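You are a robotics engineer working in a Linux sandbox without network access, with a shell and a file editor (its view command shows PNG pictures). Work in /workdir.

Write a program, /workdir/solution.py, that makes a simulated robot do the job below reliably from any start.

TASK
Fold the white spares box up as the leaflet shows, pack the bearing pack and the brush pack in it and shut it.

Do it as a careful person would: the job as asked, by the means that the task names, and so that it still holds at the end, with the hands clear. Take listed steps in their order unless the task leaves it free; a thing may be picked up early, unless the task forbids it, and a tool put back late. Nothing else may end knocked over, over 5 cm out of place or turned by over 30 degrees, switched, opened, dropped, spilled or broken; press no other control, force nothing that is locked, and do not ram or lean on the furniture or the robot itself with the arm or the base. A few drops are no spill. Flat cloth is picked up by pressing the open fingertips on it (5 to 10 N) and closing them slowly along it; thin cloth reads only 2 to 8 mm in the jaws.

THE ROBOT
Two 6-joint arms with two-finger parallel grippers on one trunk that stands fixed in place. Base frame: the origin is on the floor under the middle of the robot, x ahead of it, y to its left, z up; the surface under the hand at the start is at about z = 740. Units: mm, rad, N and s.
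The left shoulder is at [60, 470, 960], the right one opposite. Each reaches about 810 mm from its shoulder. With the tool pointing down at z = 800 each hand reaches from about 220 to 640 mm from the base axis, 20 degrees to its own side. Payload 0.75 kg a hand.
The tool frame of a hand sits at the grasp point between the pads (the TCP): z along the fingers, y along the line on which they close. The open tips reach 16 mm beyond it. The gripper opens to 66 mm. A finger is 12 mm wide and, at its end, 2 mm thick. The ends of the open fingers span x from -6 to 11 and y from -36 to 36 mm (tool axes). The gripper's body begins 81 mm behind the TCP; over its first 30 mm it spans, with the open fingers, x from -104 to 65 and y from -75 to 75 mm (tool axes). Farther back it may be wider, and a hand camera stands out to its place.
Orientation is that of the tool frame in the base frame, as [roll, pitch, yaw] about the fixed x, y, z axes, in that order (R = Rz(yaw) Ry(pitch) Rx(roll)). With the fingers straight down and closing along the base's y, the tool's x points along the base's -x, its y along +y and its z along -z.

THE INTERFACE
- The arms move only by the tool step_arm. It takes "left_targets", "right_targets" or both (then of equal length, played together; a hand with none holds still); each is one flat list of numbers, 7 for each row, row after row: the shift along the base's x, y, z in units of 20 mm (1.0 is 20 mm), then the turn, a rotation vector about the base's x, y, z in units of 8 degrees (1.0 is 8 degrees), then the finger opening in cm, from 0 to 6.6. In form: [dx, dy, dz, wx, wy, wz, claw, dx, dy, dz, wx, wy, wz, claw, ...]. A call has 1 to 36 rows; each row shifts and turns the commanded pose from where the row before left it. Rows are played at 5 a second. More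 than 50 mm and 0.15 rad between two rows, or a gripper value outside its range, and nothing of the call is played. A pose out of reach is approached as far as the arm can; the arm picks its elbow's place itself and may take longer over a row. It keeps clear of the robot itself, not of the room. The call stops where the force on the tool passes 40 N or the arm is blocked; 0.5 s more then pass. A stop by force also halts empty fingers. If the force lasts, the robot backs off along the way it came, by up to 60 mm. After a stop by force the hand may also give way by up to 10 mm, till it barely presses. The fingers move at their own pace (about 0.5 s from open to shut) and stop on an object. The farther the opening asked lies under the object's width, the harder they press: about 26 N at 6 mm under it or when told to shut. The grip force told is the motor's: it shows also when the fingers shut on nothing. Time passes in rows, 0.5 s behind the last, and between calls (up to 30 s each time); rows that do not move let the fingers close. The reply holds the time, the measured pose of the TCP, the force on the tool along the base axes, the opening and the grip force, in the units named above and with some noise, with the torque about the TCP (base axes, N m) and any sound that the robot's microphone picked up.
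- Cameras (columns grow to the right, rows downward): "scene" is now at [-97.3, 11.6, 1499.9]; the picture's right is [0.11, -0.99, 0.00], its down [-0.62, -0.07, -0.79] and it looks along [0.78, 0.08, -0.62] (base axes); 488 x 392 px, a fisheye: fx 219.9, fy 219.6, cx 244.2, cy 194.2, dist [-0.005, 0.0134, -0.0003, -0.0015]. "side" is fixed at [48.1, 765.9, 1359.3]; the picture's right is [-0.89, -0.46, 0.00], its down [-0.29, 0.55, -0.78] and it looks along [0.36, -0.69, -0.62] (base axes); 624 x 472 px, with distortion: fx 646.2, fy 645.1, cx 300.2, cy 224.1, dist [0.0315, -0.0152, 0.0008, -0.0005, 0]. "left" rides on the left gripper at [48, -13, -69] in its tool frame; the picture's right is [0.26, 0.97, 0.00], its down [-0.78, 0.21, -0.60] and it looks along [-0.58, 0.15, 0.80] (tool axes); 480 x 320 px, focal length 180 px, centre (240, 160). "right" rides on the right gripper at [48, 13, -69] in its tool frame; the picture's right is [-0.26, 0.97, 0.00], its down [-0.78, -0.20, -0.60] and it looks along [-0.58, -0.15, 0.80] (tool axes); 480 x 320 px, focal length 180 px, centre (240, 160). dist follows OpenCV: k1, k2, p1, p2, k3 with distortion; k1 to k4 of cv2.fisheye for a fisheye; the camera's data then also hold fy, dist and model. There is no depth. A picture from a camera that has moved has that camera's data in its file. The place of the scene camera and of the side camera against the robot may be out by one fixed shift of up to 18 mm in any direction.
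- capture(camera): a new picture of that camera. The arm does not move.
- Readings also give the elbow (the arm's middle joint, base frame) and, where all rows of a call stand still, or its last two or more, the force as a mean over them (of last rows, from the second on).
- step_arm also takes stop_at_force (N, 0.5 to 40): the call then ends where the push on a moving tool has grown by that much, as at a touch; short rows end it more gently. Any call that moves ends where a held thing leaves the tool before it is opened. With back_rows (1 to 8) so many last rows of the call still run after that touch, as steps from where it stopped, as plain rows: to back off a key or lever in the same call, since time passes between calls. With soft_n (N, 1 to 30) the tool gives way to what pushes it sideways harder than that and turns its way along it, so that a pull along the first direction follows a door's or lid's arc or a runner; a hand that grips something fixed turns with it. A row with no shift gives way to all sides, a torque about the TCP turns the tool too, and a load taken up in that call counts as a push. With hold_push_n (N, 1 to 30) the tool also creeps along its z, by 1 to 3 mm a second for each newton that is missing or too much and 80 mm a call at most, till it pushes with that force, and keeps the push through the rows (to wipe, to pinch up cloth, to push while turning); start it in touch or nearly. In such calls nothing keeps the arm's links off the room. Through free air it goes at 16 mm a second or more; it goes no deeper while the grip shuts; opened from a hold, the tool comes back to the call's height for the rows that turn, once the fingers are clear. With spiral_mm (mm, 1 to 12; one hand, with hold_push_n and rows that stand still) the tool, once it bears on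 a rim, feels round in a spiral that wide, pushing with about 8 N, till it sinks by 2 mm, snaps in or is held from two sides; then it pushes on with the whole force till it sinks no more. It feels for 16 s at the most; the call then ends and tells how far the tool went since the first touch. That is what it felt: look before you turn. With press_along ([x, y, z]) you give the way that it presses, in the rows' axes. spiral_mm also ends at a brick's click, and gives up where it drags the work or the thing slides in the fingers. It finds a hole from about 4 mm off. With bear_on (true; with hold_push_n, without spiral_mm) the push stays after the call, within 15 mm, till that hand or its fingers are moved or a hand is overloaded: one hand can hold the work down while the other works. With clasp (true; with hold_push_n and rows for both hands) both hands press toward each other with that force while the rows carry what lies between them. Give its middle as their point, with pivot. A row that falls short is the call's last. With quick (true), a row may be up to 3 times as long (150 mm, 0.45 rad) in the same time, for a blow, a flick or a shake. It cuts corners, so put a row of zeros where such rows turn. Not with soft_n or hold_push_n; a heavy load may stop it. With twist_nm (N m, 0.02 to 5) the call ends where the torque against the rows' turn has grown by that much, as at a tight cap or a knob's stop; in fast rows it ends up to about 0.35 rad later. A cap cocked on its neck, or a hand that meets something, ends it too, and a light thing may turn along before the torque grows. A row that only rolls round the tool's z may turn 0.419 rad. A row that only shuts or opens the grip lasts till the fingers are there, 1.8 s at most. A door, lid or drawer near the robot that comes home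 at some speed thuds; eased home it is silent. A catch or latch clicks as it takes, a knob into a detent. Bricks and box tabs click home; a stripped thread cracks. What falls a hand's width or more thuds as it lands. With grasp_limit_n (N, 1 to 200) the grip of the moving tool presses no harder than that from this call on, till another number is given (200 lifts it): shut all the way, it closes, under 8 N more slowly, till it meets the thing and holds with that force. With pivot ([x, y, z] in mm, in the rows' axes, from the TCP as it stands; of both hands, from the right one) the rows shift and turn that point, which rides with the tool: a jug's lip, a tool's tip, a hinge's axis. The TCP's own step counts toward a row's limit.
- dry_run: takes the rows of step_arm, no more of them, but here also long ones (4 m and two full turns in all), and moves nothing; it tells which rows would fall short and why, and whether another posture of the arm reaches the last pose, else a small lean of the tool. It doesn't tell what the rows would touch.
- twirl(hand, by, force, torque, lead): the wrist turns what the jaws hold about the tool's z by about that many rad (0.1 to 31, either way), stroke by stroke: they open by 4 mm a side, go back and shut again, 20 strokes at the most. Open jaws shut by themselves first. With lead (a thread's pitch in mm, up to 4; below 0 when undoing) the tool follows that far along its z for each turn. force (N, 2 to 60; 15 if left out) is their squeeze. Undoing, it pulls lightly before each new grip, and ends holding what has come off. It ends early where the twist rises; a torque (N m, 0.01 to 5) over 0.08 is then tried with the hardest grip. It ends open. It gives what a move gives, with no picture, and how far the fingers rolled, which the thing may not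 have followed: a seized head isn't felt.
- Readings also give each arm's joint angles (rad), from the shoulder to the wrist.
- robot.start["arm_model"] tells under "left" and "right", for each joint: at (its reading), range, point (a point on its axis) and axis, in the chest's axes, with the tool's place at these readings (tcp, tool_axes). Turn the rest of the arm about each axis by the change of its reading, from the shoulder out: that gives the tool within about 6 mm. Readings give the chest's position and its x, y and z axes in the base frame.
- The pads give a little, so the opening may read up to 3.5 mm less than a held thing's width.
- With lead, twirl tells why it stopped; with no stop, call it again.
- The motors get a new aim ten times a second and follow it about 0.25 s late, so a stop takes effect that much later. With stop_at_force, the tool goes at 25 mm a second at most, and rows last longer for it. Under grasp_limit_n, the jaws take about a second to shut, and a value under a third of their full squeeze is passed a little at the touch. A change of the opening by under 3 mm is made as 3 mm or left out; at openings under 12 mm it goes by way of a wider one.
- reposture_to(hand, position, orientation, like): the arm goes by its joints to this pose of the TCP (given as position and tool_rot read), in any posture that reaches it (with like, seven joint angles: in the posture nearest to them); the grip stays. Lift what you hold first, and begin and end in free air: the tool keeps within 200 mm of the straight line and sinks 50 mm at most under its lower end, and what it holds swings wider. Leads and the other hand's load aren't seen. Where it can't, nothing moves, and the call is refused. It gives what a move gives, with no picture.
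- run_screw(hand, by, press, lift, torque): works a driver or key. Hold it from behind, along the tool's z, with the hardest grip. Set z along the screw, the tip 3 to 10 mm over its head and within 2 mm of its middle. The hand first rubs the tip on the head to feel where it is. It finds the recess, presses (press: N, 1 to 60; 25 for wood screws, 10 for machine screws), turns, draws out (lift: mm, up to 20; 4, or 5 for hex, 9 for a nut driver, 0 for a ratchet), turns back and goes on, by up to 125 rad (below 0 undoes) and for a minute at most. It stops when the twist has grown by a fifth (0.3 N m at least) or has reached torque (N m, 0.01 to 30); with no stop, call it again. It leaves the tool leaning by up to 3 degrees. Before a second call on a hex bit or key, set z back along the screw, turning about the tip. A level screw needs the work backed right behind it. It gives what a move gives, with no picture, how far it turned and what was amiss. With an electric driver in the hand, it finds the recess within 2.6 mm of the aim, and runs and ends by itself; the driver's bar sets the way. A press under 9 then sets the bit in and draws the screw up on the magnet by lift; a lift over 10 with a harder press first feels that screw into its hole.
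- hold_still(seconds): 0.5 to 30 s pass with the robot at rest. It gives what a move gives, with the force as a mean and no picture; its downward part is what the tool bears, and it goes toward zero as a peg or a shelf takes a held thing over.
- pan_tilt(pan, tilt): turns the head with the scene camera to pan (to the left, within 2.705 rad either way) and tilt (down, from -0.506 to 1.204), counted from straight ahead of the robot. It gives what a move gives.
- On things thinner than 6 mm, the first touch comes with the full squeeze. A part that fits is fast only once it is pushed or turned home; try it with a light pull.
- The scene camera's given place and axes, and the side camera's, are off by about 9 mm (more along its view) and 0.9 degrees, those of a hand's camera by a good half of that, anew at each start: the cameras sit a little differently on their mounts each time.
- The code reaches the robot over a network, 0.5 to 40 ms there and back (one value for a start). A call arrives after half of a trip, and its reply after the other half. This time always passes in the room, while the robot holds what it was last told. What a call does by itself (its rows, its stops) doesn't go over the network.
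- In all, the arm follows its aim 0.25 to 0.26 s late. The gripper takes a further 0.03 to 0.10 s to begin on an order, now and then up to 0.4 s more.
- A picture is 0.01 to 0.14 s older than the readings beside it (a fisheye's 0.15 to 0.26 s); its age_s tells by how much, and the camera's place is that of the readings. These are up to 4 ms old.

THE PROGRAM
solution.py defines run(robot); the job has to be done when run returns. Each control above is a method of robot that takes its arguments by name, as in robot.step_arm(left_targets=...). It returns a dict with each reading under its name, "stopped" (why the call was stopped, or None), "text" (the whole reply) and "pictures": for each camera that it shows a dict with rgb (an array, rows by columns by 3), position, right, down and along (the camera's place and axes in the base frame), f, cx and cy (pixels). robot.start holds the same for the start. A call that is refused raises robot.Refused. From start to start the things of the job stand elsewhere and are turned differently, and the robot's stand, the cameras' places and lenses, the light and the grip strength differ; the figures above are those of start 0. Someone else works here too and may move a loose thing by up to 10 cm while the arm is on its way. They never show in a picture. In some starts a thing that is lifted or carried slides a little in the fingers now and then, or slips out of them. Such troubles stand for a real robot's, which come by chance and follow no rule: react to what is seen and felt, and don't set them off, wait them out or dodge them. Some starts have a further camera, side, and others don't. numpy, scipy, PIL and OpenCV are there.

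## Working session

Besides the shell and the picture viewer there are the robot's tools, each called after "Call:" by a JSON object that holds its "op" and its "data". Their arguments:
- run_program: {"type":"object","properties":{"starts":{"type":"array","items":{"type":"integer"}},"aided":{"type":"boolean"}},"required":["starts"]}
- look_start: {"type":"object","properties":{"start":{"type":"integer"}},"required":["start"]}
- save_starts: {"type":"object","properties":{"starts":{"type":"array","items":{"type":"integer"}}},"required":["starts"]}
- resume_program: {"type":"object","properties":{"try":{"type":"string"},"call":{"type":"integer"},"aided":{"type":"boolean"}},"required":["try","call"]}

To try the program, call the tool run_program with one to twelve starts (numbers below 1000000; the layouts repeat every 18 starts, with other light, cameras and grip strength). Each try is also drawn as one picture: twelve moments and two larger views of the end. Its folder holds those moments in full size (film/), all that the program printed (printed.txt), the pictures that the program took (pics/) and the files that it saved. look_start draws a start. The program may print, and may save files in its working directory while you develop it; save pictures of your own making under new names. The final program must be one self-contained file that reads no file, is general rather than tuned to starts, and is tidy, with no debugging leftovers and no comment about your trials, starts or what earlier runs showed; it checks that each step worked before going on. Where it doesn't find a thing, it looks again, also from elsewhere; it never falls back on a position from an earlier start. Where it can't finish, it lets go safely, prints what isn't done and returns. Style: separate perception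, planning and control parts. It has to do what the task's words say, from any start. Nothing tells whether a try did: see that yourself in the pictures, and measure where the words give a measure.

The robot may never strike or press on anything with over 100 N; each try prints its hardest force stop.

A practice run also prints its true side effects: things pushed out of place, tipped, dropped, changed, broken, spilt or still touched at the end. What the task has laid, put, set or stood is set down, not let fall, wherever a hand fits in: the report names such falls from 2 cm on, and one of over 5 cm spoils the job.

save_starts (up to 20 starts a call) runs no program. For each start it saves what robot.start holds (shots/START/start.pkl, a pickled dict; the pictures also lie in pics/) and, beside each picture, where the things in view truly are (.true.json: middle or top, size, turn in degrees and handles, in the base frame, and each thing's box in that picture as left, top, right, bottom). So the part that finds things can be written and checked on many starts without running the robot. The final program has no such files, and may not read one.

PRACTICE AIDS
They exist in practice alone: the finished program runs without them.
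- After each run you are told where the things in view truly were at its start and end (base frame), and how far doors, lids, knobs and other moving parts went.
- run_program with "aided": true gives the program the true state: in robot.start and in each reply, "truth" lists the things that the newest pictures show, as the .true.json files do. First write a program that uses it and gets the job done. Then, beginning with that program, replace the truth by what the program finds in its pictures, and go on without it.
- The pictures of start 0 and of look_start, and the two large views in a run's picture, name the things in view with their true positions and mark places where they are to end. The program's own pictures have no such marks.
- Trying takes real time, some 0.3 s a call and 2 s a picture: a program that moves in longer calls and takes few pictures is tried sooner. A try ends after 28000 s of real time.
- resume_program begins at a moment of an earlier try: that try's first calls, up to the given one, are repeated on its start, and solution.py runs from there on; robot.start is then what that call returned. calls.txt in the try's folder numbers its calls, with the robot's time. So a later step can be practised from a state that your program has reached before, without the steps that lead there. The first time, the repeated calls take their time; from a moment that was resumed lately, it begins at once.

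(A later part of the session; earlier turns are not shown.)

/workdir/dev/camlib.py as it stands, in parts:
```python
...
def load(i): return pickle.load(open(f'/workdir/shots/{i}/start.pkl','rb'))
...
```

```bash
cd /workdir; ls; ls dev src runs; cat src/a_geometry.py; cat src/c_control.py
```

```text
dev
pics
runs
shots
solution.py
src
start0
tmp
dev:
__pycache__
camlib.py
explib.py
harness.py
kin.py
lib.py
mont.py
plot.py

runs:
002_start4
003_start0
004_start0
005_start7
006_start3
006_start8
007_start7
008_start7
009_start7
010_start7
011_start7

src:
a_geometry.py
b_perception.py
c_control.py
"""Folds the white spares box, packs the bearing pack and the brush pack in it and shuts it.

Units are mm, rad and N; names that end in _deg and the box's fold angles are in degrees.
The box frame has its origin on the table under the middle of the box's floor, with x toward
the box's right side, y toward its lid and z up.
"""
import itertools

import cv2
import numpy as np
from scipy.ndimage import map_coordinates
from scipy.optimize import least_squares
from scipy.spatial.transform import Rotation

SIDES = ("left", "right")
X, Y, Z = np.eye(3)


class Failure(Exception):
    """A step of the job that could not be done."""


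# ------------------------------------------------------------------------------------------------
# Geometry and arm kinematics
# ------------------------------------------------------------------------------------------------

def unit(vector):
    vector = np.asarray(vector, float)
    return vector / np.linalg.norm(vector)


def turn(rotvec):
    return cv2.Rodrigues(np.asarray(rotvec, float))[0]


def rotvec_of(matrix):
    return Rotation.from_matrix(matrix).as_rotvec()


def wrap(angle):
    return (angle + np.pi) % (2 * np.pi) - np.pi


def make_pose(rotation=np.eye(3), position=(0, 0, 0)):
    pose = np.eye(4)
    pose[:3, :3], pose[:3, 3] = rotation, position
    return pose


def inverse(pose):
    return make_pose(pose[:3, :3].T, -pose[:3, :3].T @ pose[:3, 3])


def apply(pose, points):
    return np.asarray(points, float) @ pose[:3, :3].T + pose[:3, 3]


def nudged(pose, step):
    """The pose shifted by step[:3] and turned about its own origin by the vector step[3:]."""
    return make_pose(turn(step[3:]) @ pose[:3, :3], pose[:3, 3] + step[:3])


def step_between(start, end):
    return np.r_[end[:3, 3] - start[:3, 3], rotvec_of(end[:3, :3] @ start[:3, :3].T)]


def flat_pose(x, y, yaw, z):
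    return make_pose(turn(Z * yaw), (x, y, z))


def yaw_of(pose):
    return np.arctan2(pose[1, 0], pose[0, 0])


SHOULDERS = {"left": np.array([60.0, 470.0, 960.0]), "right": np.array([60.0, -470.0, 960.0])}
JOINT_SIGNS = {"left": np.array([-1, 1, 1, -1, 1, -1]), "right": np.ones(6)}
JOINT_LOW = np.array([-3.054, -1.815, 0.035, -3.054, -1.832, -3.054])
JOINT_HIGH = np.array([3.054, 1.221, 3.106, 3.054, 2.199, 3.054])
UPPER_ARM, FOREARM, HAND_LENGTH = np.array([60.0, 0.0, 300.0]), 300.0, 199.8
TOOL_AXES = np.array([[0.0, 0.0, 1.0], [0.0, 1.0, 0.0], [-1.0, 0.0, 0.0]])
TIP_REACH = 16.0


def arm_chain(side, q):
    """The tool's pose, and each joint's axis and a point on it."""
    shoulder = SHOULDERS[side]
    waist = turn(Z * q[0])
    elbow = shoulder + waist @ turn(Y * q[1]) @ UPPER_ARM
    forearm = waist @ turn(Y * (q[1] + q[2] - np.pi / 2))
    wrist = elbow + forearm[:, 0] * FOREARM
    rolled = forearm @ turn(X * q[3])
    tool = rolled @ turn(Y * q[4]) @ turn(X * q[5]) @ TOOL_AXES
    axes = np.array([Z, waist[:, 1], waist[:, 1], forearm[:, 0], rolled[:, 1], tool[:, 2]])
    points = np.array([shoulder, shoulder, elbow, wrist, wrist, wrist])
    return make_pose(tool, wrist + tool[:, 2] * HAND_LENGTH), axes, points


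def tool_pose(side, q):
    return arm_chain(side, q)[0]


def joint_angles(side, pose, like=None):
    """Inverse kinematics with the elbow up; None where the wrist is out of reach."""
    wrist = pose[:3, 3] - pose[:3, 2] * HAND_LENGTH - SHOULDERS[side]
    upper, out, far = np.linalg.norm(UPPER_ARM), np.hypot(*wrist[:2]), np.linalg.norm(wrist)
    cosine = (upper ** 2 + far ** 2 - FOREARM ** 2) / (2 * upper * far)
    if abs(cosine) > 1:
        return None
    heading = np.arctan2(wrist[1], wrist[0])
    rise = np.arctan2(wrist[2], out) + np.arccos(cosine)
    lean = np.pi / 2 - rise - np.arctan2(UPPER_ARM[0], UPPER_ARM[2])
    dip = -np.arctan2(wrist[2] - upper * np.sin(rise), out - upper * np.cos(rise))
    rest = (turn(Z * heading) @ turn(Y * dip)).T @ pose[:3, :3] @ TOOL_AXES.T
    q = np.array([heading, lean, dip - lean + np.pi / 2, np.arctan2(rest[1, 0], -rest[2, 0]),
                  np.arccos(np.clip(rest[0, 0], -1, 1)), np.arctan2(rest[0, 1], rest[0, 2])])
    if like is not None:
        flipped = np.r_[q[:3], wrap(q[3] + np.pi), -q[4], wrap(q[5] + np.pi)]
        if np.abs(flipped - like).sum() < np.abs(q - like).sum():
            return flipped
    return q


def tip_pose(tip, along, across):
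    """The tool's pose with the fingertips at tip, the fingers along one way and closing across."""
    along = unit(along)
    across = unit(across - along * np.dot(across, along))
    rotation = np.column_stack([np.cross(across, along), across, along])
    return make_pose(rotation, np.asarray(tip, float) - TIP_REACH * along)


def tip_of(pose):
    return pose[:3, 3] + TIP_REACH * pose[:3, 2]


# ------------------------------------------------------------------------------------------------
# Control: soft arms with joint friction, moved along paths of true tool poses
# ------------------------------------------------------------------------------------------------

FRICTION_BAND = np.array([3.3, 21.5, 9.5, 4.0, 4.5, 4.0]) / 1000      # how far a joint trails
JOINT_STIFFNESS = np.array([165.0, 200.0, 350.0, 57.0, 130.0, 10.0]) * 1000     # N mm per rad
MAX_ROWS, ROW_SHIFT, ROW_TURN = 36, 48.0, 0.145


class Arm:
    """One arm: its readings, its calibration and the pose that it is believed to be told."""

    def __init__(self, side, reply):
        self.side = side
        self.calibration = np.zeros(len(CALIBRATION_SPREAD))
        self.read(reply)
        self.grip = min(self.width, 66.0)
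        self.aim = tool_pose(side, self.q)
        self.drive = np.zeros(6)
        self.goal = self.q.copy()
        self.push = np.zeros(3)

    def read(self, reply):
        side = self.side
        rough = np.array(reply[side + "_joint angles"])[[0, 1, 3, 4, 5, 6]] * JOINT_SIGNS[side]
        rotation = Rotation.from_euler("xyz", reply[side + "_tool_rot"]).as_matrix()
        fine = joint_angles(side, make_pose(rotation, reply[side + "_position"]), rough)
        self.q = fine if fine is not None and np.abs(fine - rough).max() < 0.03 else rough
        self.width = reply[side + "_width"]
        self.force = np.array(reply[side + "_force"])

    @property
    def pose(self):
        return true_tool_pose(self.side, self.q, self.calibration)

    @property
    def target(self):
        return true_tool_pose(self.side, self.goal, self.calibration)

    def joints_for(self, pose, like=None):
        """The readings at which the tool truly has this pose; None where there are none."""
        shifted = make_pose(pose[:3, :3], pose[:3, 3] - self.calibration[12:15])
        q = joint_angles(self.side, shifted, like)
        if q is None:
            return None
        q = q - self.calibration[:6]
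        return q if (q > JOINT_LOW).all() and (q < JOINT_HIGH).all() else None

    def command_for(self, q, drive, push):
        """The pose to command so that the joints come to q and the fingertips push as asked."""
        pose, axes, points = arm_chain(self.side, q)
        torque = np.cross(axes, tip_of(pose) - points) @ push
        return tool_pose(self.side, q + FRICTION_BAND * drive + torque / JOINT_STIFFNESS)

    def drive_along(self, q, direction):
        """Which way each joint has to overcome its friction to shift the tool along direction."""
        pose, axes, points = arm_chain(self.side, q)
        jacobian = np.vstack([np.cross(axes, pose[:3, 3] - points).T, axes.T])
        return np.clip(np.linalg.lstsq(jacobian, np.r_[5 * unit(direction), 0, 0, 0], rcond=1e-5)[0] / 0.002, -1, 1)

    def rows_to(self, q, grip, push, drive):
        """Advances the goal by one step and gives the row that commands it."""
        self.goal, self.grip, self.push, self.drive = q, grip, push, drive
        aim = self.command_for(q, self.drive, push)
        step, self.aim = step_between(self.aim, aim), aim
        return np.r_[step[:3] / 20, step[3:] / np.radians(8), grip / 10]

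    def settle_aim(self, share):
        """Corrects the believed command by what the readings show in free air."""
        seen = self.command_for(self.q, self.drive, self.push)
        self.aim = nudged(self.aim, share * step_between(self.aim, seen))

    def restart(self):
        """Takes up the readings as the goal, as after a call that was cut short."""
        self.goal, self.drive, self.push = self.q.copy(), np.zeros(6), np.zeros(3)
        self.aim = tool_pose(self.side, self.q)


class Waypoint:
    """A true tool pose, with the opening and the push to have there; None keeps what was."""

    def __init__(self, pose=None, grip=None, push=None, speed=30.0, by_joints=False, rows=1, lean=None):
        self.pose, self.grip, self.push, self.lean = pose, grip, push, lean
        self.speed, self.by_joints, self.rows = speed, by_joints, rows


class Hands:
    """Plays waypoints on both arms."""

    def __init__(self, robot):
        self.robot = robot
        self.arms = {side: Arm(side, robot.start) for side in SIDES}
        self.heard = ""

    def __getitem__(self, side):
        return self.arms[side]

    def move(self, free=True, **paths):
        """Moves the named hands through their waypoints together; tells if all rows were played."""
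        steps = {side: self.steps(self.arms[side], path) for side, path in paths.items()}
        count = max(len(track) for track in steps.values())
        rows = {side: [] for side in steps}
        for index in range(count):
            new = {side: self.arms[side].rows_to(*track[min(index, len(track) - 1)])
                   for side, track in steps.items()}
            parts = max(int(max(np.linalg.norm(row[:3]) * 20 / ROW_SHIFT,
                                np.linalg.norm(row[3:6]) * np.radians(8) / ROW_TURN)) + 1
                        for row in new.values())
            for side, row in new.items():
                rows[side] += [np.r_[row[:6] / parts, row[6]]] * parts
        done = self.play(rows)
        for side in paths:
            if not done:
                self.arms[side].restart()
            elif free is True or (free and side in free):
                self.arms[side].settle_aim(0.8)
        return done

    def play(self, rows):
        self.heard = ""
        for first in range(0, max(map(len, rows.values())), MAX_ROWS):
            reply = self.robot.step_arm(**{
                side + "_targets": np.ravel(track[first:first + MAX_ROWS]).tolist()
                for side, track in rows.items()})
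            for arm in self.arms.values():
                arm.read(reply)
            self.heard += reply["text"]
            if reply["stopped"] or "out of reach" in reply["text"]:
                return False
        return True

    @staticmethod
    def steps(arm, path):
        """One (joints, opening, push) for each row along the waypoints."""
        q, grip, push, drive = arm.goal, arm.grip, arm.push, arm.drive
        steps = []
        for point in path if isinstance(path, list) else [path]:
            start = true_tool_pose(arm.side, q, arm.calibration)
            end = start if point.pose is None else point.pose
            step = step_between(start, end)
            grip = grip if point.grip is None else point.grip
            first_push, push = push, push if point.push is None else np.asarray(point.push, float)
            first, last = q, arm.joints_for(end, None if point.by_joints else q)
            if last is None:
                raise Failure(f"the {arm.side} hand can't reach {end[:3, 3].round()}")
            swing = np.abs(last - first).max() if point.by_joints else np.linalg.norm(step[3:])
            count = int(np.ceil(max(point.rows, np.linalg.norm(step[:3]) / point.speed, swing / 0.12)))
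            first_drive = drive
            for share in np.arange(1, count + 1) / count:
                before = q
                if point.by_joints:
                    q = first + share * (last - first)
                else:
                    q = arm.joints_for(nudged(start, share * step), q)
                if q is None:
                    raise Failure(f"the {arm.side} hand can't get to {end[:3, 3].round()}")
                if point.lean is None:
                    drive = np.clip(drive + (q - before) / 0.002, -1, 1)
                else:
                    drive = first_drive + share * (arm.drive_along(last, point.lean) - first_drive)
                steps.append((q, grip, first_push + share * (push - first_push), drive))
        return steps

    def close_in(self, sides, tolerance=1.5, tries=3):
        """Repeats the last free goal until the readings agree with it."""
        for _ in range(tries):
            late = {}
            for side in sides:
                arm = self.arms[side]
                if np.linalg.norm(tip_of(arm.pose) - tip_of(arm.target)) > tolerance:
                    before = arm.drive
                    arm.drive = np.clip(before + (arm.goal - arm.q) / 0.002, -1, 1)
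                    late[side] = Waypoint()
            if not late:
                return
            self.move(**late)
```

```bash
cd /workdir; cat src/b_perception.py; cat dev/harness.py; cat solution.py; cat dev/mont.py dev/lib.py
```

```text
# ------------------------------------------------------------------------------------------------
# Perception: cameras, the flat blank and the arms' calibration
# ------------------------------------------------------------------------------------------------

TABLE_Z, BOARD = 740.0, 2.9
CAMERA_MOUNTS = {
    "left": make_pose(Rotation.from_matrix(np.array(
        [[0.2559, 0.9667, 0.0], [-0.7759, 0.2055, -0.5965], [-0.5767, 0.1526, 0.8026]]).T).as_matrix(),
        (47.9, -12.6, -70.2)),
    "right": make_pose(Rotation.from_matrix(np.array(
        [[-0.2559, 0.9667, 0.0], [-0.7759, -0.2055, -0.5965], [-0.5767, -0.1526, 0.8026]]).T).as_matrix(),
        (47.8, 12.7, -68.8))}
# Joint offsets, the camera's shift and turn on its mount, and a shift of the whole arm.
CALIBRATION_SPREAD = np.array([0.03] * 3 + [0.08] * 3 + [6.0] * 3 + [0.008] * 3 + [2.0] * 3)
HALF_OUTLINE = [(0, -198), (27, -198), (29, -201.5), (60, -201.5), (62, -198), (76.5, -198), (79.5, -139),
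                (85, -139), (125.5, -139), (135.5, -119), (135.5, -79.5), (137.5, -79.5), (137.5, 79.5),
                (135.5, 79.5), (135.5, 119), (125.5, 139), (85, 139), (78, 139), (78, 143), (90, 149),
                (100, 158), (112, 175), (124.5, 196), (124.5, 266), (78, 285), (78, 292), (73, 292),
                (61.5, 338), (0, 338)]
OUTLINE = np.vstack([HALF_OUTLINE, np.array(HALF_OUTLINE)[-2:0:-1] * [-1, 1]]).astype(float)


def true_tool_pose(side, q, calibration):
    pose = tool_pose(side, q + calibration[:6])
    pose[:3, 3] += calibration[12:15]
    return pose


def true_camera_pose(side, q, calibration):
    return true_tool_pose(side, q, calibration) @ nudged(CAMERA_MOUNTS[side], calibration[6:12])


class View:
    """A white-balanced picture with its lens and its camera's pose."""

    def __init__(self, picture):
        axes = np.array([picture["right"], picture["down"], picture["along"]], float).T
        self.pose = make_pose(Rotation.from_matrix(axes).as_matrix(), picture["position"])
        self.focal = np.array([picture["f"], picture.get("fy", picture["f"])])
        self.centre = np.array([picture["cx"], picture["cy"]])
        self.fisheye = picture["dist"] if picture.get("model") == "fisheye" else None
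        self.raw = cv2.GaussianBlur(picture["rgb"].astype(np.float32), (0, 0), 0.7)
        brightness = self.raw.sum(2)
        self.balance(np.median(self.raw[brightness >= np.percentile(brightness, 96)], 0))

    def balance(self, white):
        self.image = self.raw / np.maximum(white, 1).astype(np.float32)

    def project(self, points, pose=None):
        local = apply(inverse(self.pose if pose is None else pose), points)
        plane, depth = local[..., :2], local[..., 2:]
        if self.fisheye is None:
            return plane / np.where(depth > 5, depth, np.nan) * self.focal + self.centre
        radius = np.linalg.norm(plane, axis=-1, keepdims=True) + 1e-9
        angle = np.arctan2(radius, depth)
        bent = angle * np.polyval([*self.fisheye[::-1], 1], angle ** 2)
        return plane / radius * bent * self.focal + self.centre

    def colours(self, pixels):
        """The colours at these pixels; NaN outside the picture."""
        pixels = np.nan_to_num(pixels, nan=-9.0)
        return np.stack([map_coordinates(self.image[..., k], [pixels[..., 1], pixels[..., 0]],
                                         order=1, cval=np.nan) for k in range(3)], -1)

    def top_view(self, xs, ys, z):
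        grid = np.stack([*np.meshgrid(xs, ys, indexing="ij"), np.full((len(xs), len(ys)), z)], -1)
        return np.nan_to_num(self.colours(self.project(grid)))


def is_board(colours):
    red, blue = colours[..., 0], colours[..., 2]
    return (red < 1.2 * blue) & (blue < 1.25 * red) & (blue > 0.45)


def is_table(colours):
    red, green, blue = np.moveaxis(colours, -1, 0)
    return (red > 1.25 * blue) & (red > 1.05 * green) & (red > 0.22) & (blue > 0.35 * red)


def find_blank(view):
    """The flat blank's pose from an overview, and how well it matches (1 at best)."""
    cell = 4.0
    xs, ys = np.arange(-100, 1000, cell), np.arange(-800, 900, cell)
    top = view.top_view(xs, ys, TABLE_Z)
    board, table = is_board(top).astype(np.float32), is_table(top).astype(np.float32)
    middle, half = np.array([0.0, 68.0]), 80
    best = (-1.0, None)
    for yaw in np.radians(np.arange(-180, 180, 3)):
        corners = (OUTLINE - middle) @ turn(Z * yaw)[:2, :2].T / cell + half
        inside = np.zeros((2 * half + 1,) * 2, np.uint8)
        cv2.fillPoly(inside, [np.round(corners[:, ::-1] * 16).astype(np.int32)], 1, shift=4)
        rim = cv2.dilate(inside, np.ones((9, 9), np.uint8)) - inside
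        inner = inside - cv2.erode(inside, np.ones((13, 13), np.uint8))
        score = sum(cv2.matchTemplate(image, (mask / mask.sum()).astype(np.float32), cv2.TM_CCORR)
                    for image, mask in ((board - table, inner), (table - board, rim))) / 2
        row, column = np.unravel_index(score.argmax(), score.shape)
        if score[row, column] > best[0]:
            x, y = np.array([xs[row + half], ys[column + half]]) - turn(Z * yaw)[:2, :2] @ middle
            best = (float(score[row, column]), flat_pose(x, y, yaw, TABLE_Z))
    return best[1], best[0]


def edge_samples(polygon, spacing=5.0):
    """Points along a counter-clockwise polygon's sides, with the sides' directions."""
    points, directions = [], []
    for start, end in zip(polygon, np.roll(polygon, -1, 0)):
        length = np.linalg.norm(end - start)
        if length > 7:
            along = np.linspace(3, length - 3, max(1, int(length / spacing)))
            points.append(start + along[:, None] * (end - start) / length)
            directions.append(np.tile((end - start) / length, (len(along), 1)))
    return np.vstack(points), np.vstack(directions)


def fit_camera_to_blank(view, camera, spread):
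    """The camera's pose in the box frame from the flat blank's outline, with its information matrix.

    camera is the first guess and spread its error in mm. Gives None where too little fits.
    """
    flat, directions = edge_samples(OUTLINE)
    points = np.c_[flat, np.full(len(flat), BOARD)]
    ahead = points + np.c_[directions, np.zeros(len(flat))]
    scale = np.array([1, 1, 1, 0.005, 0.005, 0.005])
    step = np.zeros(6)
    for reach in [r for r in (36, 26, 18, 12, 8, 5, 3, 3) if r <= max(2.5 * spread, 5)]:
        pose = nudged(camera, step * scale)
        pixels = view.project(points, pose)
        tangent = view.project(ahead, pose) - pixels
        normal = np.c_[-tangent[:, 1], tangent[:, 0]] / np.linalg.norm(tangent, axis=1)[:, None]
        offsets = np.arange(-reach - 5, reach + 5.1, 0.5)
        profile = view.colours(pixels[:, None] + offsets[:, None] * normal[:, None])
        fall = np.nan_to_num(profile[:, 9:-11, 2] - profile[:, 11:-9, 2])
        strength = fall * (is_board(profile[:, 2:-18]) & is_table(profile[:, 20:]))
        peak = np.clip(strength.argmax(1), 1, strength.shape[1] - 2)
        before, top, after = (fall[np.arange(len(peak)), peak + k] for k in (-1, 0, 1))
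        shift = offsets[10:-10][peak] + 0.25 * np.clip((before - after) / (before - 2 * top + after - 1e-6), -2, 2)
        good = strength.max(1) > 0.04
        if good.sum() < 25:
            return None
        found = (pixels + shift[:, None] * normal)[good]

        def misses(trial):
            moved = view.project(points[good], nudged(camera, trial * scale))
            return np.r_[np.nan_to_num(((moved - found) * normal[good]).sum(1)), trial / spread]

        fit = least_squares(misses, step, loss="cauchy", f_scale=max(0.5, reach / 6), max_nfev=15)
        step = fit.x
    close = np.abs(fit.fun[:-6]) < 1.0
    if close.sum() < 25 or close.mean() < 0.75:
        return None
    slopes = fit.jac[:-6] / scale
    return nudged(camera, step * scale), slopes.T @ slopes + np.diag(1e-4 / scale ** 2)


def calibrate(sightings, box, calibrations):
    """Fits both arms' calibrations and the box's pose to (side, joints, camera pose, information)."""
    count = len(CALIBRATION_SPREAD)
    wobble = np.diag(np.array([0.5] * 3 + [0.003] * 3) ** 2)
    weights = [np.linalg.cholesky(np.linalg.inv(0.5 * np.linalg.inv(information) + wobble)).T
               for *_, information in sightings]

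    def unpack(values):
        arms = {side: values[4 + k * count:4 + (k + 1) * count] * CALIBRATION_SPREAD
                for k, side in enumerate(SIDES)}
        return flat_pose(values[0], values[1], values[2] / 200, values[3]), arms

    def misses(values):
        pose, arms = unpack(values)
        to_box = inverse(pose)
        seen = [weight @ step_between(camera, to_box @ true_camera_pose(side, q, arms[side]))
                for (side, q, camera, _), weight in zip(sightings, weights)]
        return np.concatenate([*seen, values[4:], (values[:2] - box[:2, 3]) / 15, [(values[3] - TABLE_Z) / 2]])

    start = np.concatenate([[box[0, 3], box[1, 3], yaw_of(box) * 200, box[2, 3]],
                            *(calibrations[side] / CALIBRATION_SPREAD for side in SIDES)])
    fit = least_squares(misses, start, loss="soft_l1", f_scale=2.0, max_nfev=12, x_scale="jac")
    return *unpack(fit.x), np.linalg.norm(fit.fun[:6 * len(sightings)].reshape(-1, 6), axis=1)
from lib import *
import pickle, time, os, json, traceback
SHORT={'left side':'L','right side':'R','left front ear':'LF','right front ear':'RF','left back ear':'LB','right back ear':'RB','front wall':'F','wall top':'T','inner wall':'I','back wall':'B','lid':'D','left lid wing':'LW','right lid wing':'RW','lid flap':'K'}
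class Proxy:
    """counts and records calls"""
    def __init__(s,robot,n=0):
        s._r=robot; s.start=robot.start; s.Refused=robot.Refused; s.n=n; s.rec=[]; s.pics=[]; s.th={}; s.tag=''; s.f=open('log.txt','w'); s.last=robot.start; s.upd(robot.start)
    def upd(s,r):
        for t in r.get('truth') or []: s.th[t['name'].replace('white spares box ','')]=t
    def log(s,*a): print(f'#{s.n}',*a,file=s.f,flush=True)
    def state(s):
        b=s.th.get('white spares box',{})
        return f"box {b.get('centre')} yaw {b.get('yaw')} tilt {b.get('tilt')} | "+' '.join(f"{SHORT.get(n,n)}={t['now']:.0f}" for n,t in s.th.items() if 'now' in t and abs(t['now'])>0.5)
    def __getattr__(s,name):
        def call(**k):
            r=getattr(s._r,name)(**k); s.n+=1; s.upd(r)
            if name=='capture': s.pics.append((s.tag,k['camera'],dict(r,n=s.n,reading={a:b for a,b in s.last.items() if a not in('pictures','truth')})))
            elif name!='dry_run':
                s.last=r; s.rec.append((s.n,name,k,{a:b for a,b in r.items() if a not in('pictures','truth')}))
                extra=[l for l in r['text'].split('\n') if not l.startswith(('clock','left_','right_','chest','head','left joints','right joints'))]
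                if extra or r['stopped']: s.log('   !!',r['stopped'],*extra)
            return r
        return call
    def dump(s):
        pickle.dump(s.pics,open('pics.pkl','wb')); pickle.dump(s.rec,open('rec.pkl','wb'))
DOWN=np.diag([-1.,1,-1])
class Exp:
    def __init__(s,robot,resume=None):
        s.r=Proxy(robot)
        if resume:
            run,name=resume; d=pickle.load(open(glob.glob(f'/workdir/runs/{run}*/ck_{name}.pkl')[0],'rb'))
            s.hands=Hands.__new__(Hands); s.hands.robot=s.r; s.hands.arms=d['arms']; s.box=d['box']; s.r.n=d['n']; s.r.th=d['th']; s.extra=d['extra']
        else:
            s.hands=Hands(s.r); s.extra={}
        s.log=s.r.log; s.data=[]
    def ck(s,name):
        s.r.hold_still(seconds=0.5)
        pickle.dump(dict(arms=s.hands.arms,box=s.box,n=s.r.n,th=s.r.th,extra=s.extra),open(f'ck_{name}.pkl','wb')); s.log('CHECKPOINT',name,'call',s.r.n)
    def view(s,cam): return View(s.r.capture(camera=cam)['pictures'][cam])
    def cap(s,*cams,tag=''):
        s.r.tag=tag
        for c in cams:
            s.r.capture(camera=c)
            s.r.pics[-1][2]['dev']=dict(box=s.box.copy(),cal={h:s.hands[h].calibration.copy() for h in SIDES},q={h:s.hands[h].q.copy() for h in SIDES})
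        s.log('   >>',tag,s.r.state())
    def W(s,tip,along,across,grip=None,push=None,off=0,**k):
        if 'lean' in k: k['lean']=s.box[:3,:3]@np.array(k['lean'],float)
        return Waypoint(s.box@tip_pose(tip,along,np.array(across,float))@make_pose(position=(0,-off,0)),grip,None if push is None else s.box[:3,:3]@np.array(push,float),**k)
    def go(s,tag='',free=True,quiet=False,**paths):
        ok=s.hands.move(free=free,**paths)
        if not quiet: s.rep(tag,paths)
        for h in paths:
            a=s.hands[h]; s.data.append((s.r.n,tag,h,free,a.goal.copy(),a.q.copy(),a.drive.copy(),a.push.copy(),a.aim.copy(),a.force.copy()))
        return ok
    def rep(s,tag,hs):
        o=tag+':'; Ti=inverse(s.box)
        for h in hs:
            a=s.hands[h]; tip=apply(Ti,tip_of(a.pose))
            tip0=tip; tip=tip
            o+=f" {h[0]} tip{tip} lag{tip-apply(Ti,tip_of(a.target))} F{Ti[:3,:3]@a.force} w{a.width:.0f}"
        s.log(o,'|',s.r.state().split('|')[1])
    def finish(s): s.r.dump(); pickle.dump(s.data,open('data.pkl','wb'))
    def track(s):
        b=s.truebox(); 
        if 'tb0' not in s.extra: s.extra['tb0']=b; s.extra['box0']=s.box.copy()
        s.box=b@inverse(s.extra['tb0'])@s.extra['box0']
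    def truebox(s):
        b=s.r.th['white spares box']; return flat_pose(b['centre'][0],b['centre'][1],np.radians(b['yaw']),740)
    def quickcal(s):
        H=s.hands; park={h:Waypoint(make_pose(DOWN,(300,400 if h=='left' else -400,1000)),66,by_joints=True) for h in SIDES}
        s.r.pan_tilt(pan=0.15,tilt=0.85); H.move(**park)
        s.box,sc=find_blank(s.view('scene')); sight=[]; cal={h:H[h].calibration for h in SIDES}
        pts=edge_samples(OUTLINE,10)[0]; pts=np.c_[pts,np.zeros(len(pts))]
        for h in SIDES:
            a=H[h]
            for k,(z,tilt,sw,roll) in enumerate([(1000,0,0,None),(900,10,0,None),(860,30,20,-60),(860,30,-20,-10),(850,5,15,40),(850,35,0,80),(830,10,-15,10)]):
                best=(0,None)
                for x in range(320,520,30):
                    for y in range(-150,330,30):
                        head=np.arctan2(y-SHOULDERS[h][1],x-60); sg=1 if h=='left' else -1
                        R=turn(Z*head)@turn(-Y*np.radians(tilt))@turn(X*np.radians(sw*sg))@turn(Z*(-head if roll is None else np.radians(roll*sg)))@DOWN
                        P=make_pose(R,(x,y,z)); q=a.joints_for(P)
                        if q is None or q[2]<0.75 or abs(q[4])<0.4 or x-200*R[0,2]<290: continue
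                        l=apply(inverse(P@CAMERA_MOUNTS[h])@s.box,pts); uv=l[:,:2]/np.maximum(l[:,2:],1)*180
                        n=(((abs(uv[:,0])<230)&(uv[:,1]>-150)&(uv[:,1]<-20))|((abs(uv[:,0])<60)&(abs(uv[:,1])<150))).sum()
                        if n>best[0]: best=(n,P)
                H.move(**{h:Waypoint(best[1],by_joints=True)})
                v=s.view(h); cam=true_camera_pose(h,a.q,a.calibration); box=s.box
                if k==0: v.pose=cam; box,sc=find_blank(v)
                f=fit_camera_to_blank(v,inverse(box)@cam,15 if k==0 else 10 if k<3 else 5)
                if f is None: s.log('nofit',h,k); continue
                sight.append((h,a.q.copy(),*f)); s.box,cal,res=calibrate(sight,s.box,cal)
                for hh in SIDES: H[hh].calibration=cal[hh]
            H.move(**{h:park[h]})
        s.log('cal res',res,'box',s.box[:3,3],np.degrees(yaw_of(s.box)).round(2))
        for h in SIDES: s.log(h,cal[h][:6]*1000,cal[h][6:9],cal[h][9:12]*1000,cal[h][12:])
def experiment(resume=None):
    def deco(fn):
        def run(robot):
            e=Exp(robot,resume)
            try: fn(e)
            except Exception: e.log(traceback.format_exc())
            e.finish()
        return run
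    return deco
import sys; sys.path.insert(0,'/workdir/dev')
from harness import *
@experiment(('007','cal'))
def run(e):
    W=e.W; e.track()
    ah,yh=[0.4,0.5,-1],[1,0,0]; al,yl=[0.6,0,-1],[1,0,0]
    hp=np.array([30,-50,0.])
    L=lambda p,**k:W(p,al,yl,30,off=-15,**k)
    e.go('hover',left=L([-141,20,100],by_joints=True),right=W(hp+[0,0,100],ah,yh,0,by_joints=True),quiet=True)
    e.go('h2',left=L([-141,20,20]),right=W(hp+[0,0,20],ah,yh),quiet=True)
    e.go('h3',left=L([-141,20,8]),right=W(hp+[0,0,10],ah,yh),quiet=True)
    e.go('press',free=False,left=L([-141,20,2],push=[0,0,-2]),right=[W(hp+[0,0,5],ah,yh),W(hp+[0,0,5],ah,yh,push=[-3,0,-20])])
    e.cap('left',tag='down')
    e.go('pre',free=False,left=L([-137.5,20,2],push=[4,0,-2],rows=2))
    e.go('lean',free=False,left=L([-137.5,20,2],push=[7,0,0],rows=6,lean=[0.2,0,1]))
    for a in (2,4,7,10,15,20,35,50,70,90,110,130):
        r=56 if a<30 else 47
        e.go(f'a{a}',free=False,left=L([-81.5-r*np.cos(np.radians(a)),20,2+r*np.sin(np.radians(a))],push=[7*(a<30),0,0],speed=1 if a<15 else 3))
        if a in(2,10,35,90,130): e.cap('left',tag=f'a{a}')
    e.go('back',left=[L([-130,20,40],speed=10),L([-160,20,100],speed=10)])
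    e.cap('side','left',tag='rel')
    e.r.hold_still(seconds=10)
    e.cap('side',tag='rel10')
import sys,pickle,cv2,numpy as np,glob
# usage: mont.py run cam[,cam] [indices] [scale] [cols]
run=sorted(glob.glob(f'/workdir/runs/{sys.argv[1]}*'))[0]
pics=pickle.load(open(run+'/pics.pkl','rb'))
cams=sys.argv[2].split(',')
sel=[(t,c,r) for t,c,r in pics if c in cams]
if len(sys.argv)>3 and sys.argv[3]!='all': sel=[sel[int(i)] for i in sys.argv[3].split(',')]
sc=float(sys.argv[4]) if len(sys.argv)>4 else 1
cols=int(sys.argv[5]) if len(sys.argv)>5 else 3
ims=[]
for t,c,r in sel:
    im=r['pictures'][c]['rgb'][...,::-1]
    if c=='side': im=im[70:390,70:550]
    elif c=='scene': im=cv2.resize(im[110:270,130:370],None,fx=2,fy=2,interpolation=cv2.INTER_CUBIC)
    else: im=im[::-1,::-1]
    im=np.clip(255*(im/255.)**0.7,0,255).astype(np.uint8)
    im=cv2.resize(im,None,fx=sc,fy=sc,interpolation=cv2.INTER_CUBIC if sc>1 else cv2.INTER_AREA).copy()
    cv2.putText(im,f'{t} {c}',(3,14),0,0.5,(0,255,255),1); ims.append(im)
while len(ims)%cols: ims.append(ims[0]*0)
cv2.imwrite('/workdir/tmp/m.png',np.vstack([np.hstack(ims[i:i+cols]) for i in range(0,len(ims),cols)]))
import glob
for _f in sorted(glob.glob('/workdir/src/*.py')):
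    exec(compile(open(_f).read(),_f,'exec'))
np.set_printoptions(suppress=True,precision=1,linewidth=200)
```

View /workdir/start0/pics/000_side.png

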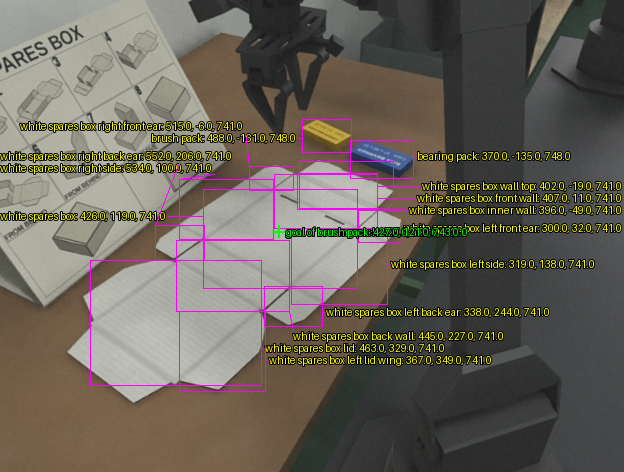

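```bash
cd /workdir; cat runs/011_start7/log.txt; ls runs/011_start7 runs/011_start7/film; cat shots/7/pics/*side.true.json 2>/dev/null | head -150; ls shots/7 shots/7/pics
```

```text
#38 press: l tip[-128.8   18.7   10.7] lag[-0.6 -1.3  0.9] F[-2.7  8.4  8.4] w30 r tip[ 28.7 -49.5   4.2] lag[-1.3  0.5 -0.8] F[ 4.7  0.6 32. ] w0 |  
#39    >> down box [476.0, 82.0, 741.0] yaw 12.0 tilt 0 | 
#40 pre: l tip[-124.7   16.3   10.8] lag[-0.1 -3.7  1.1] F[-6.9  7.4  6.5] w30 |  
#41 lean: l tip[-124.3   16.2   11.3] lag[ 0.3 -3.8  1.5] F[-4.7 -7.1 -3.4] w31 |  
#42 a2: l tip[-124.3   16.3   13.4] lag[ 0.3 -3.7  1.8] F[-4.4 -7.2 -4.4] w31 |  L=2
#43    >> a2 box [476.0, 82.0, 741.0] yaw 12.0 tilt 0 | L=2
#44 a4: l tip[-124.3   16.4   14. ] lag[ 0.2 -3.6  0.4] F[-4.  -7.  -3.4] w31 |  L=3
#45 a7: l tip[-124.    16.6   16.2] lag[ 0.3 -3.4 -0.4] F[-5.3 -6.7 -5.6] w31 |  L=5
#46 a10: l tip[-114.9   19.6   22.1] lag[ 8.9 -0.4  2.7] F[ 2.3 -5.9 -4. ] w30 |  
#47    >> a10 box [476.0, 82.0, 741.0] yaw 12.0 tilt 0 | 
#48 a15: l tip[-114.1   21.2   25.8] lag[8.7 1.2 1.6] F[ 0.8 -1.5 -3.5] w30 |  
#49 a20: l tip[-112.2   21.6   30.6] lag[9.  1.6 1.7] F[-0.2 -0.2 -3.2] w30 |  
#50 a35: l tip[-108.4   15.3   37.3] lag[-1.3 -4.7  0.6] F[ 0.2  1.6 -2.9] w30 |  
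#51    >> a35 box [476.0, 82.0, 741.0] yaw 12.0 tilt 0 | 
#52 a50: l tip[-99.1  14.4  47.9] lag[-0.3 -5.6  2.2] F[ 0.9 -3.1 -2.2] w30 |  
#53 a70: l tip[-85.5  15.1  55.3] lag[-0.8 -4.9  1.4] F[-0.3  0.6 -2.8] w30 |  
#54 a90: l tip[-70.6  16.7  56. ] lag[-2.  -3.3 -0.7] F[-2.6  6.4  1.9] w30 |  
#55    >> a90 box [476.0, 82.0, 741.0] yaw 12.0 tilt 0 | 
#56 a110: l tip[-55.   15.5  52.3] lag[-2.4 -4.5 -1.6] F[-2.9  5.1  1.4] w30 |  
#57 a130: l tip[-39.3  14.1  45.4] lag[-0.9 -5.9 -0.3] F[-1.6  6.   1.5] w30 |  
#58    >> a130 box [476.0, 82.0, 741.0] yaw 12.0 tilt 0 | 
#59 back: l tip[-147.7   14.6  109.2] lag[-0.6 -5.4  1.5] F[ 0.1  0.2 -2.7] w30 |  
#61    >> rel box [476.0, 82.0, 741.0] yaw 12.0 tilt 0 | 
#63    >> rel10 box [476.0, 82.0, 741.0] yaw 12.0 tilt 0 | 
runs/011_start7:
calls.txt
data.pkl
film
film.png
log.txt
pics
pics.pkl
printed.txt
rec.pkl
solution.py

runs/011_start7/film:
00_58s.png
01_63s.png
02_63s.png
03_69s.png
04_74s.png
05_74s.png
06_80s.png
07_80s.png
08_85s.png
09_99s.png
10_99s.png
11_99s.png
{"time_s": 0.0, "things": [{"name": "white spares box", "centre": [476.0, 82.0, 741.0], "size": [163.0, 163.0, 3.0], "yaw": 12.0, "tilt": 0, "foot_top_z": [740.0, 743.0], "box": [341, 223, 468, 332]}, {"name": "bearing pack", "centre": [326.0, -228.0, 748.0], "size": [100.0, 48.0, 17.0], "yaw": 3.0, "tilt": 0, "foot_top_z": [740.0, 757.0], "box": [176, 313, 246, 376]}, {"name": "white spares box inside", "top": [475.0, 83.0, 743.0], "size": [136.0, 126.0], "yaw": 12.0}, {"name": "brush pack", "centre": [459.0, -205.0, 748.0], "size": [84.0, 42.0, 17.0], "yaw": 6.0, "tilt": 0, "foot_top_z": [740.0, 757.0], "box": [254, 358, 317, 417]}, {"name": "white spares box left front ear", "centre": [392.0, -46.0, 741.0], "handles": [[408.0, -66.0, 741.0]], "moves":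 "turns", "axis": [-0.98, -0.21, 0.0], "pivot": [385.0, -18.0, 741.0], "now": -0.0, "shut_open": [90.0, 0.0], "box": [303, 275, 340, 315]}, {"name": "white spares box left back ear", "centre": [346.0, 164.0, 741.0], "handles": [[352.0, 188.0, 741.0]], "moves": "turns", "axis": [0.98, 0.21, 0.0], "pivot": [352.0, 135.0, 741.0], "now": 0.0, "shut_open": [90.0, 0.0], "box": [355, 195, 392, 224]}, {"name": "white spares box inner wall", "centre": [512.0, -85.0, 741.0], "handles": [[516.0, -104.0, 741.0]], "moves": "turns", "axis": [-0.98, -0.21, 0.0], "pivot": [506.0, -58.0, 741.0], "now": -0.0, "shut_open": [90.0, 0.0], "box": [312, 319, 420, 392]}, {"name": "white spares box left side", "centre": [369.0, 59.0, 741.0], "moves": "turns", "axis": [-0.21, 0.98, 0.0], "pivot": [396.0, 65.0, 741.0], "now": -0.0, "shut_open": [90.0, 0.0], "box": [314, 213, 381, 288]}, {"name": "white spares box wall top", "centre": [506.0, -55.0, 741.0], "moves": "turns", "axis": [-0.98, -0.21, 0.0], "pivot": [505.0, -52.0, 741.0], "now": -0.0, "shut_open": [90.0, 0.0], "box": [326, 315, 420, 363]}, {"name": "white spares box front wall", "centre": [499.0, -25.0, 741.0], "moves": "turns", "axis": [-0.98, -0.21, 0.0], "pivot": [493.0, 2.0, 741.0], "now": -0.0, "shut_open": [90.0, 0.0], "box": [325, 289, 436, 362]}, {"name": "white spares box left lid wing", "centre": [334.0, 273.0, 741.0], "handles": [[314.0, 282.0, 741.0]], "moves": "turns", "axis": [-0.21, 0.98, 0.0], "pivot": [355.0, 274.0, 741.0], "now": 0.0, "shut_open": [90.0, 0.0], "box": [385, 155, 424, 202]}, {"name": "white spares box back wall", "centre": [453.0, 189.0, 741.0], "moves": "turns", "axis": [0.98, 0.21, 0.0], "pivot": [458.0, 162.0, 741.0], "now": -0.0, "shut_open": [90.0, 0.0], "box": [381, 203, 477, 259]}, {"name": "white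 spares box lid", "centre": [430.0, 290.0, 741.0], "moves": "turns", "axis": [0.98, 0.21, 0.0], "pivot": [447.0, 215.0, 741.0], "now": 0.0, "shut_open": [90.0, 0.0], "box": [396, 155, 500, 235]}, {"name": "white spares box right front ear", "centre": [605.0, 0.0, 741.0], "handles": [[606.0, -23.0, 741.0]], "moves": "turns", "axis": [-0.98, -0.21, 0.0], "pivot": [600.0, 29.0, 741.0], "now": -0.0, "shut_open": [90.0, 0.0], "box": [424, 331, 469, 375]}, {"name": "white spares box right back ear", "centre": [559.0, 210.0, 741.0], "handles": [[550.0, 231.0, 741.0]], "moves": "turns", "axis": [0.98, 0.21, 0.0], "pivot": [566.0, 182.0, 741.0], "now": 0.0, "shut_open": [90.0, 0.0], "box": [470, 237, 505, 272]}, {"name": "white spares box right side", "centre": [582.0, 105.0, 741.0], "moves": "turns", "axis": [0.21, -0.98, 0.0], "pivot": [555.0, 99.0, 741.0], "now": -0.0, "shut_open": [90.0, 0.0], "box": [436, 259, 499, 347]}]}shots/7:
pics
start.pkl

shots/7/pics:
000_left.json
000_left.png
000_left.true.json
000_right.json
000_right.png
000_right.true.json
000_scene.json
000_scene.png
000_scene.true.json
000_side.json
000_side.png
000_side.true.json
```

```bash
cd /workdir; python3 -c "
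import cv2,numpy as np,json
a=cv2.imread('shots/1/pics/000_side.png'); b=cv2.imread('shots/1/pics/000_scene.png')
b=cv2.resize(b,None,fx=472/392,fy=472/392)
cv2.imwrite('tmp/m.png',(255*(np.hstack([a,b])/255.)**0.7).astype(np.uint8))
for s in range(18):
    d=json.load(open(f'shots/{s}/pics/000_scene.true.json'))
    print(s,[(t['name'][:7],t['centre'][:2],t['yaw']) for t in d['things'] if 'centre' in t and 'yaw' in t])
"; cat dev/camlib.py
```

```text
0 [('white s', [426.0, 119.0], -10.0), ('bearing', [370.0, -135.0], -9.0), ('brush p', [488.0, -161.0], -16.0)]
1 [('white s', [449.0, 91.0], 5.0), ('bearing', [483.0, -184.0], 4.0), ('brush p', [596.0, -152.0], -7.0)]
2 [('white s', [396.0, 147.0], 33.0), ('bearing', [292.0, -163.0], -12.0), ('brush p', [473.0, -205.0], 43.0)]
3 [('white s', [428.0, 100.0], -8.0), ('bearing', [387.0, -228.0], 28.0), ('brush p', [562.0, -166.0], -1.0)]
4 [('white s', [362.0, 61.0], 32.0), ('bearing', [280.0, -173.0], 13.0), ('brush p', [492.0, -196.0], 31.0)]
5 [('white s', [464.0, 157.0], 9.0), ('bearing', [294.0, -107.0], -16.0), ('brush p', [549.0, -115.0], -26.0)]
6 [('white s', [321.0, 182.0], 12.0), ('bearing', [273.0, -161.0], 5.0), ('brush p', [328.0, -88.0], 12.0)]
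7 [('white s', [476.0, 82.0], 12.0), ('bearing', [326.0, -228.0], 3.0), ('brush p', [459.0, -205.0], 6.0)]
8 [('white s', [402.0, 132.0], -1.0), ('bearing', [306.0, -244.0], -44.0), ('brush p', [502.0, -156.0], 35.0)]
9 [('white s', [375.0, 45.0], -5.0), ('bearing', [303.0, -211.0], 33.0), ('brush p', [505.0, -218.0], 4.0)]
10 [('white s', [417.0, 134.0], -23.0), ('bearing', [373.0, -210.0], -40.0), ('brush p', [493.0, -236.0], 5.0)]
11 [('white s', [442.0, 63.0], -8.0), ('bearing', [268.0, -186.0], 13.0), ('brush p', [393.0, -234.0], -9.0)]
12 [('white s', [424.0, 135.0], 27.0), ('bearing', [322.0, -236.0], -19.0), ('brush p', [319.0, -84.0], -12.0)]
13 [('white s', [391.0, 78.0], -28.0), ('bearing', [336.0, -176.0], 31.0), ('brush p', [547.0, -171.0], 20.0)]
14 [('white s', [452.0, 123.0], -4.0), ('bearing', [291.0, -177.0], -34.0), ('brush p', [464.0, -177.0], -28.0)]
15 [('white s', [443.0, 40.0], -16.0), ('bearing', [360.0, -247.0], -7.0), ('brush p', [476.0, -201.0], 30.0)]
16 [('white s', [426.0, 77.0], 8.0), ('bearing', [291.0, -228.0], -30.0), ('brush p', [411.0, -244.0], -20.0)]
17 [('white s', [420.0, 94.0], -4.0), ('bearing', [381.0, -154.0], -23.0), ('brush p', [567.0, -208.0], -25.0)]
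import numpy as np, cv2, json, pickle
from scipy.spatial.transform import Rotation as Rot
def project(c,P):
    P=np.asarray(P,float); R=np.array([c['right'],c['down'],c['along']],float)
    q=(P-np.array(c['position']))@R.T
    x,y,z=q[...,0],q[...,1],q[...,2]
    fy=c.get('fy',c['f'])
    if c.get('model')=='fisheye':
        r=np.hypot(x,y)+1e-9; t=np.arctan2(r,z); k=c['dist']
        td=t*(1+k[0]*t**2+k[1]*t**4+k[2]*t**6+k[3]*t**8)
        a,b=x/r*td,y/r*td
    else:
        z=np.where(z>1,z,np.nan)
        a,b=x/z,y/z
        if 'dist' in c:
            k1,k2,p1,p2,k3=c['dist']; r2=a*a+b*b; s=1+k1*r2+k2*r2**2+k3*r2**3
            a,b=a*s+2*p1*a*b+p2*(r2+2*a*a), b*s+p1*(r2+2*b*b)+2*p2*a*b
    return np.stack([c['f']*a+c['cx'],fy*b+c['cy']],-1)
def rectify(c,xr,yr,z,s=1.0,T=None):
    xs=np.arange(xr[0],xr[1],1/s); ys=np.arange(yr[0],yr[1],1/s)
    X,Y=np.meshgrid(xs,ys,indexing='ij')
    P=np.stack([X,Y,np.full_like(X,z)],-1)
    if T is not None: P=P@T[:3,:3].T+T[:3,3]
    uv=np.nan_to_num(project(c,P),nan=-10).astype(np.float32)
    return cv2.remap(c['rgb'],uv[...,0],uv[...,1],cv2.INTER_CUBIC)
def load(i): return pickle.load(open(f'/workdir/shots/{i}/start.pkl','rb'))
def truth(i):
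    import glob
    th={}
    for f in glob.glob(f'/workdir/shots/{i}/pics/*.true.json'):
        for t in json.load(open(f))['things']: th[t['name'].replace('white spares box ','')]=t
    return th
def loadpic(path):
    c=json.load(open(path[:-4]+'.json')); c['rgb']=cv2.imread(path)[...,::-1].copy(); return c
def boxT(th):
    b=np.array(th['white spares box']['centre']); l=np.array(th['lid']['centre']); w=np.array(th.get('inner wall',th['white spares box'])['centre'])
    d=l-w; a=np.arctan2(-d[0],d[1])
    T=np.eye(4); T[:3,:3]=Rot.from_euler('z',a).as_matrix(); T[:3,3]=[b[0],b[1],740]; return T
```

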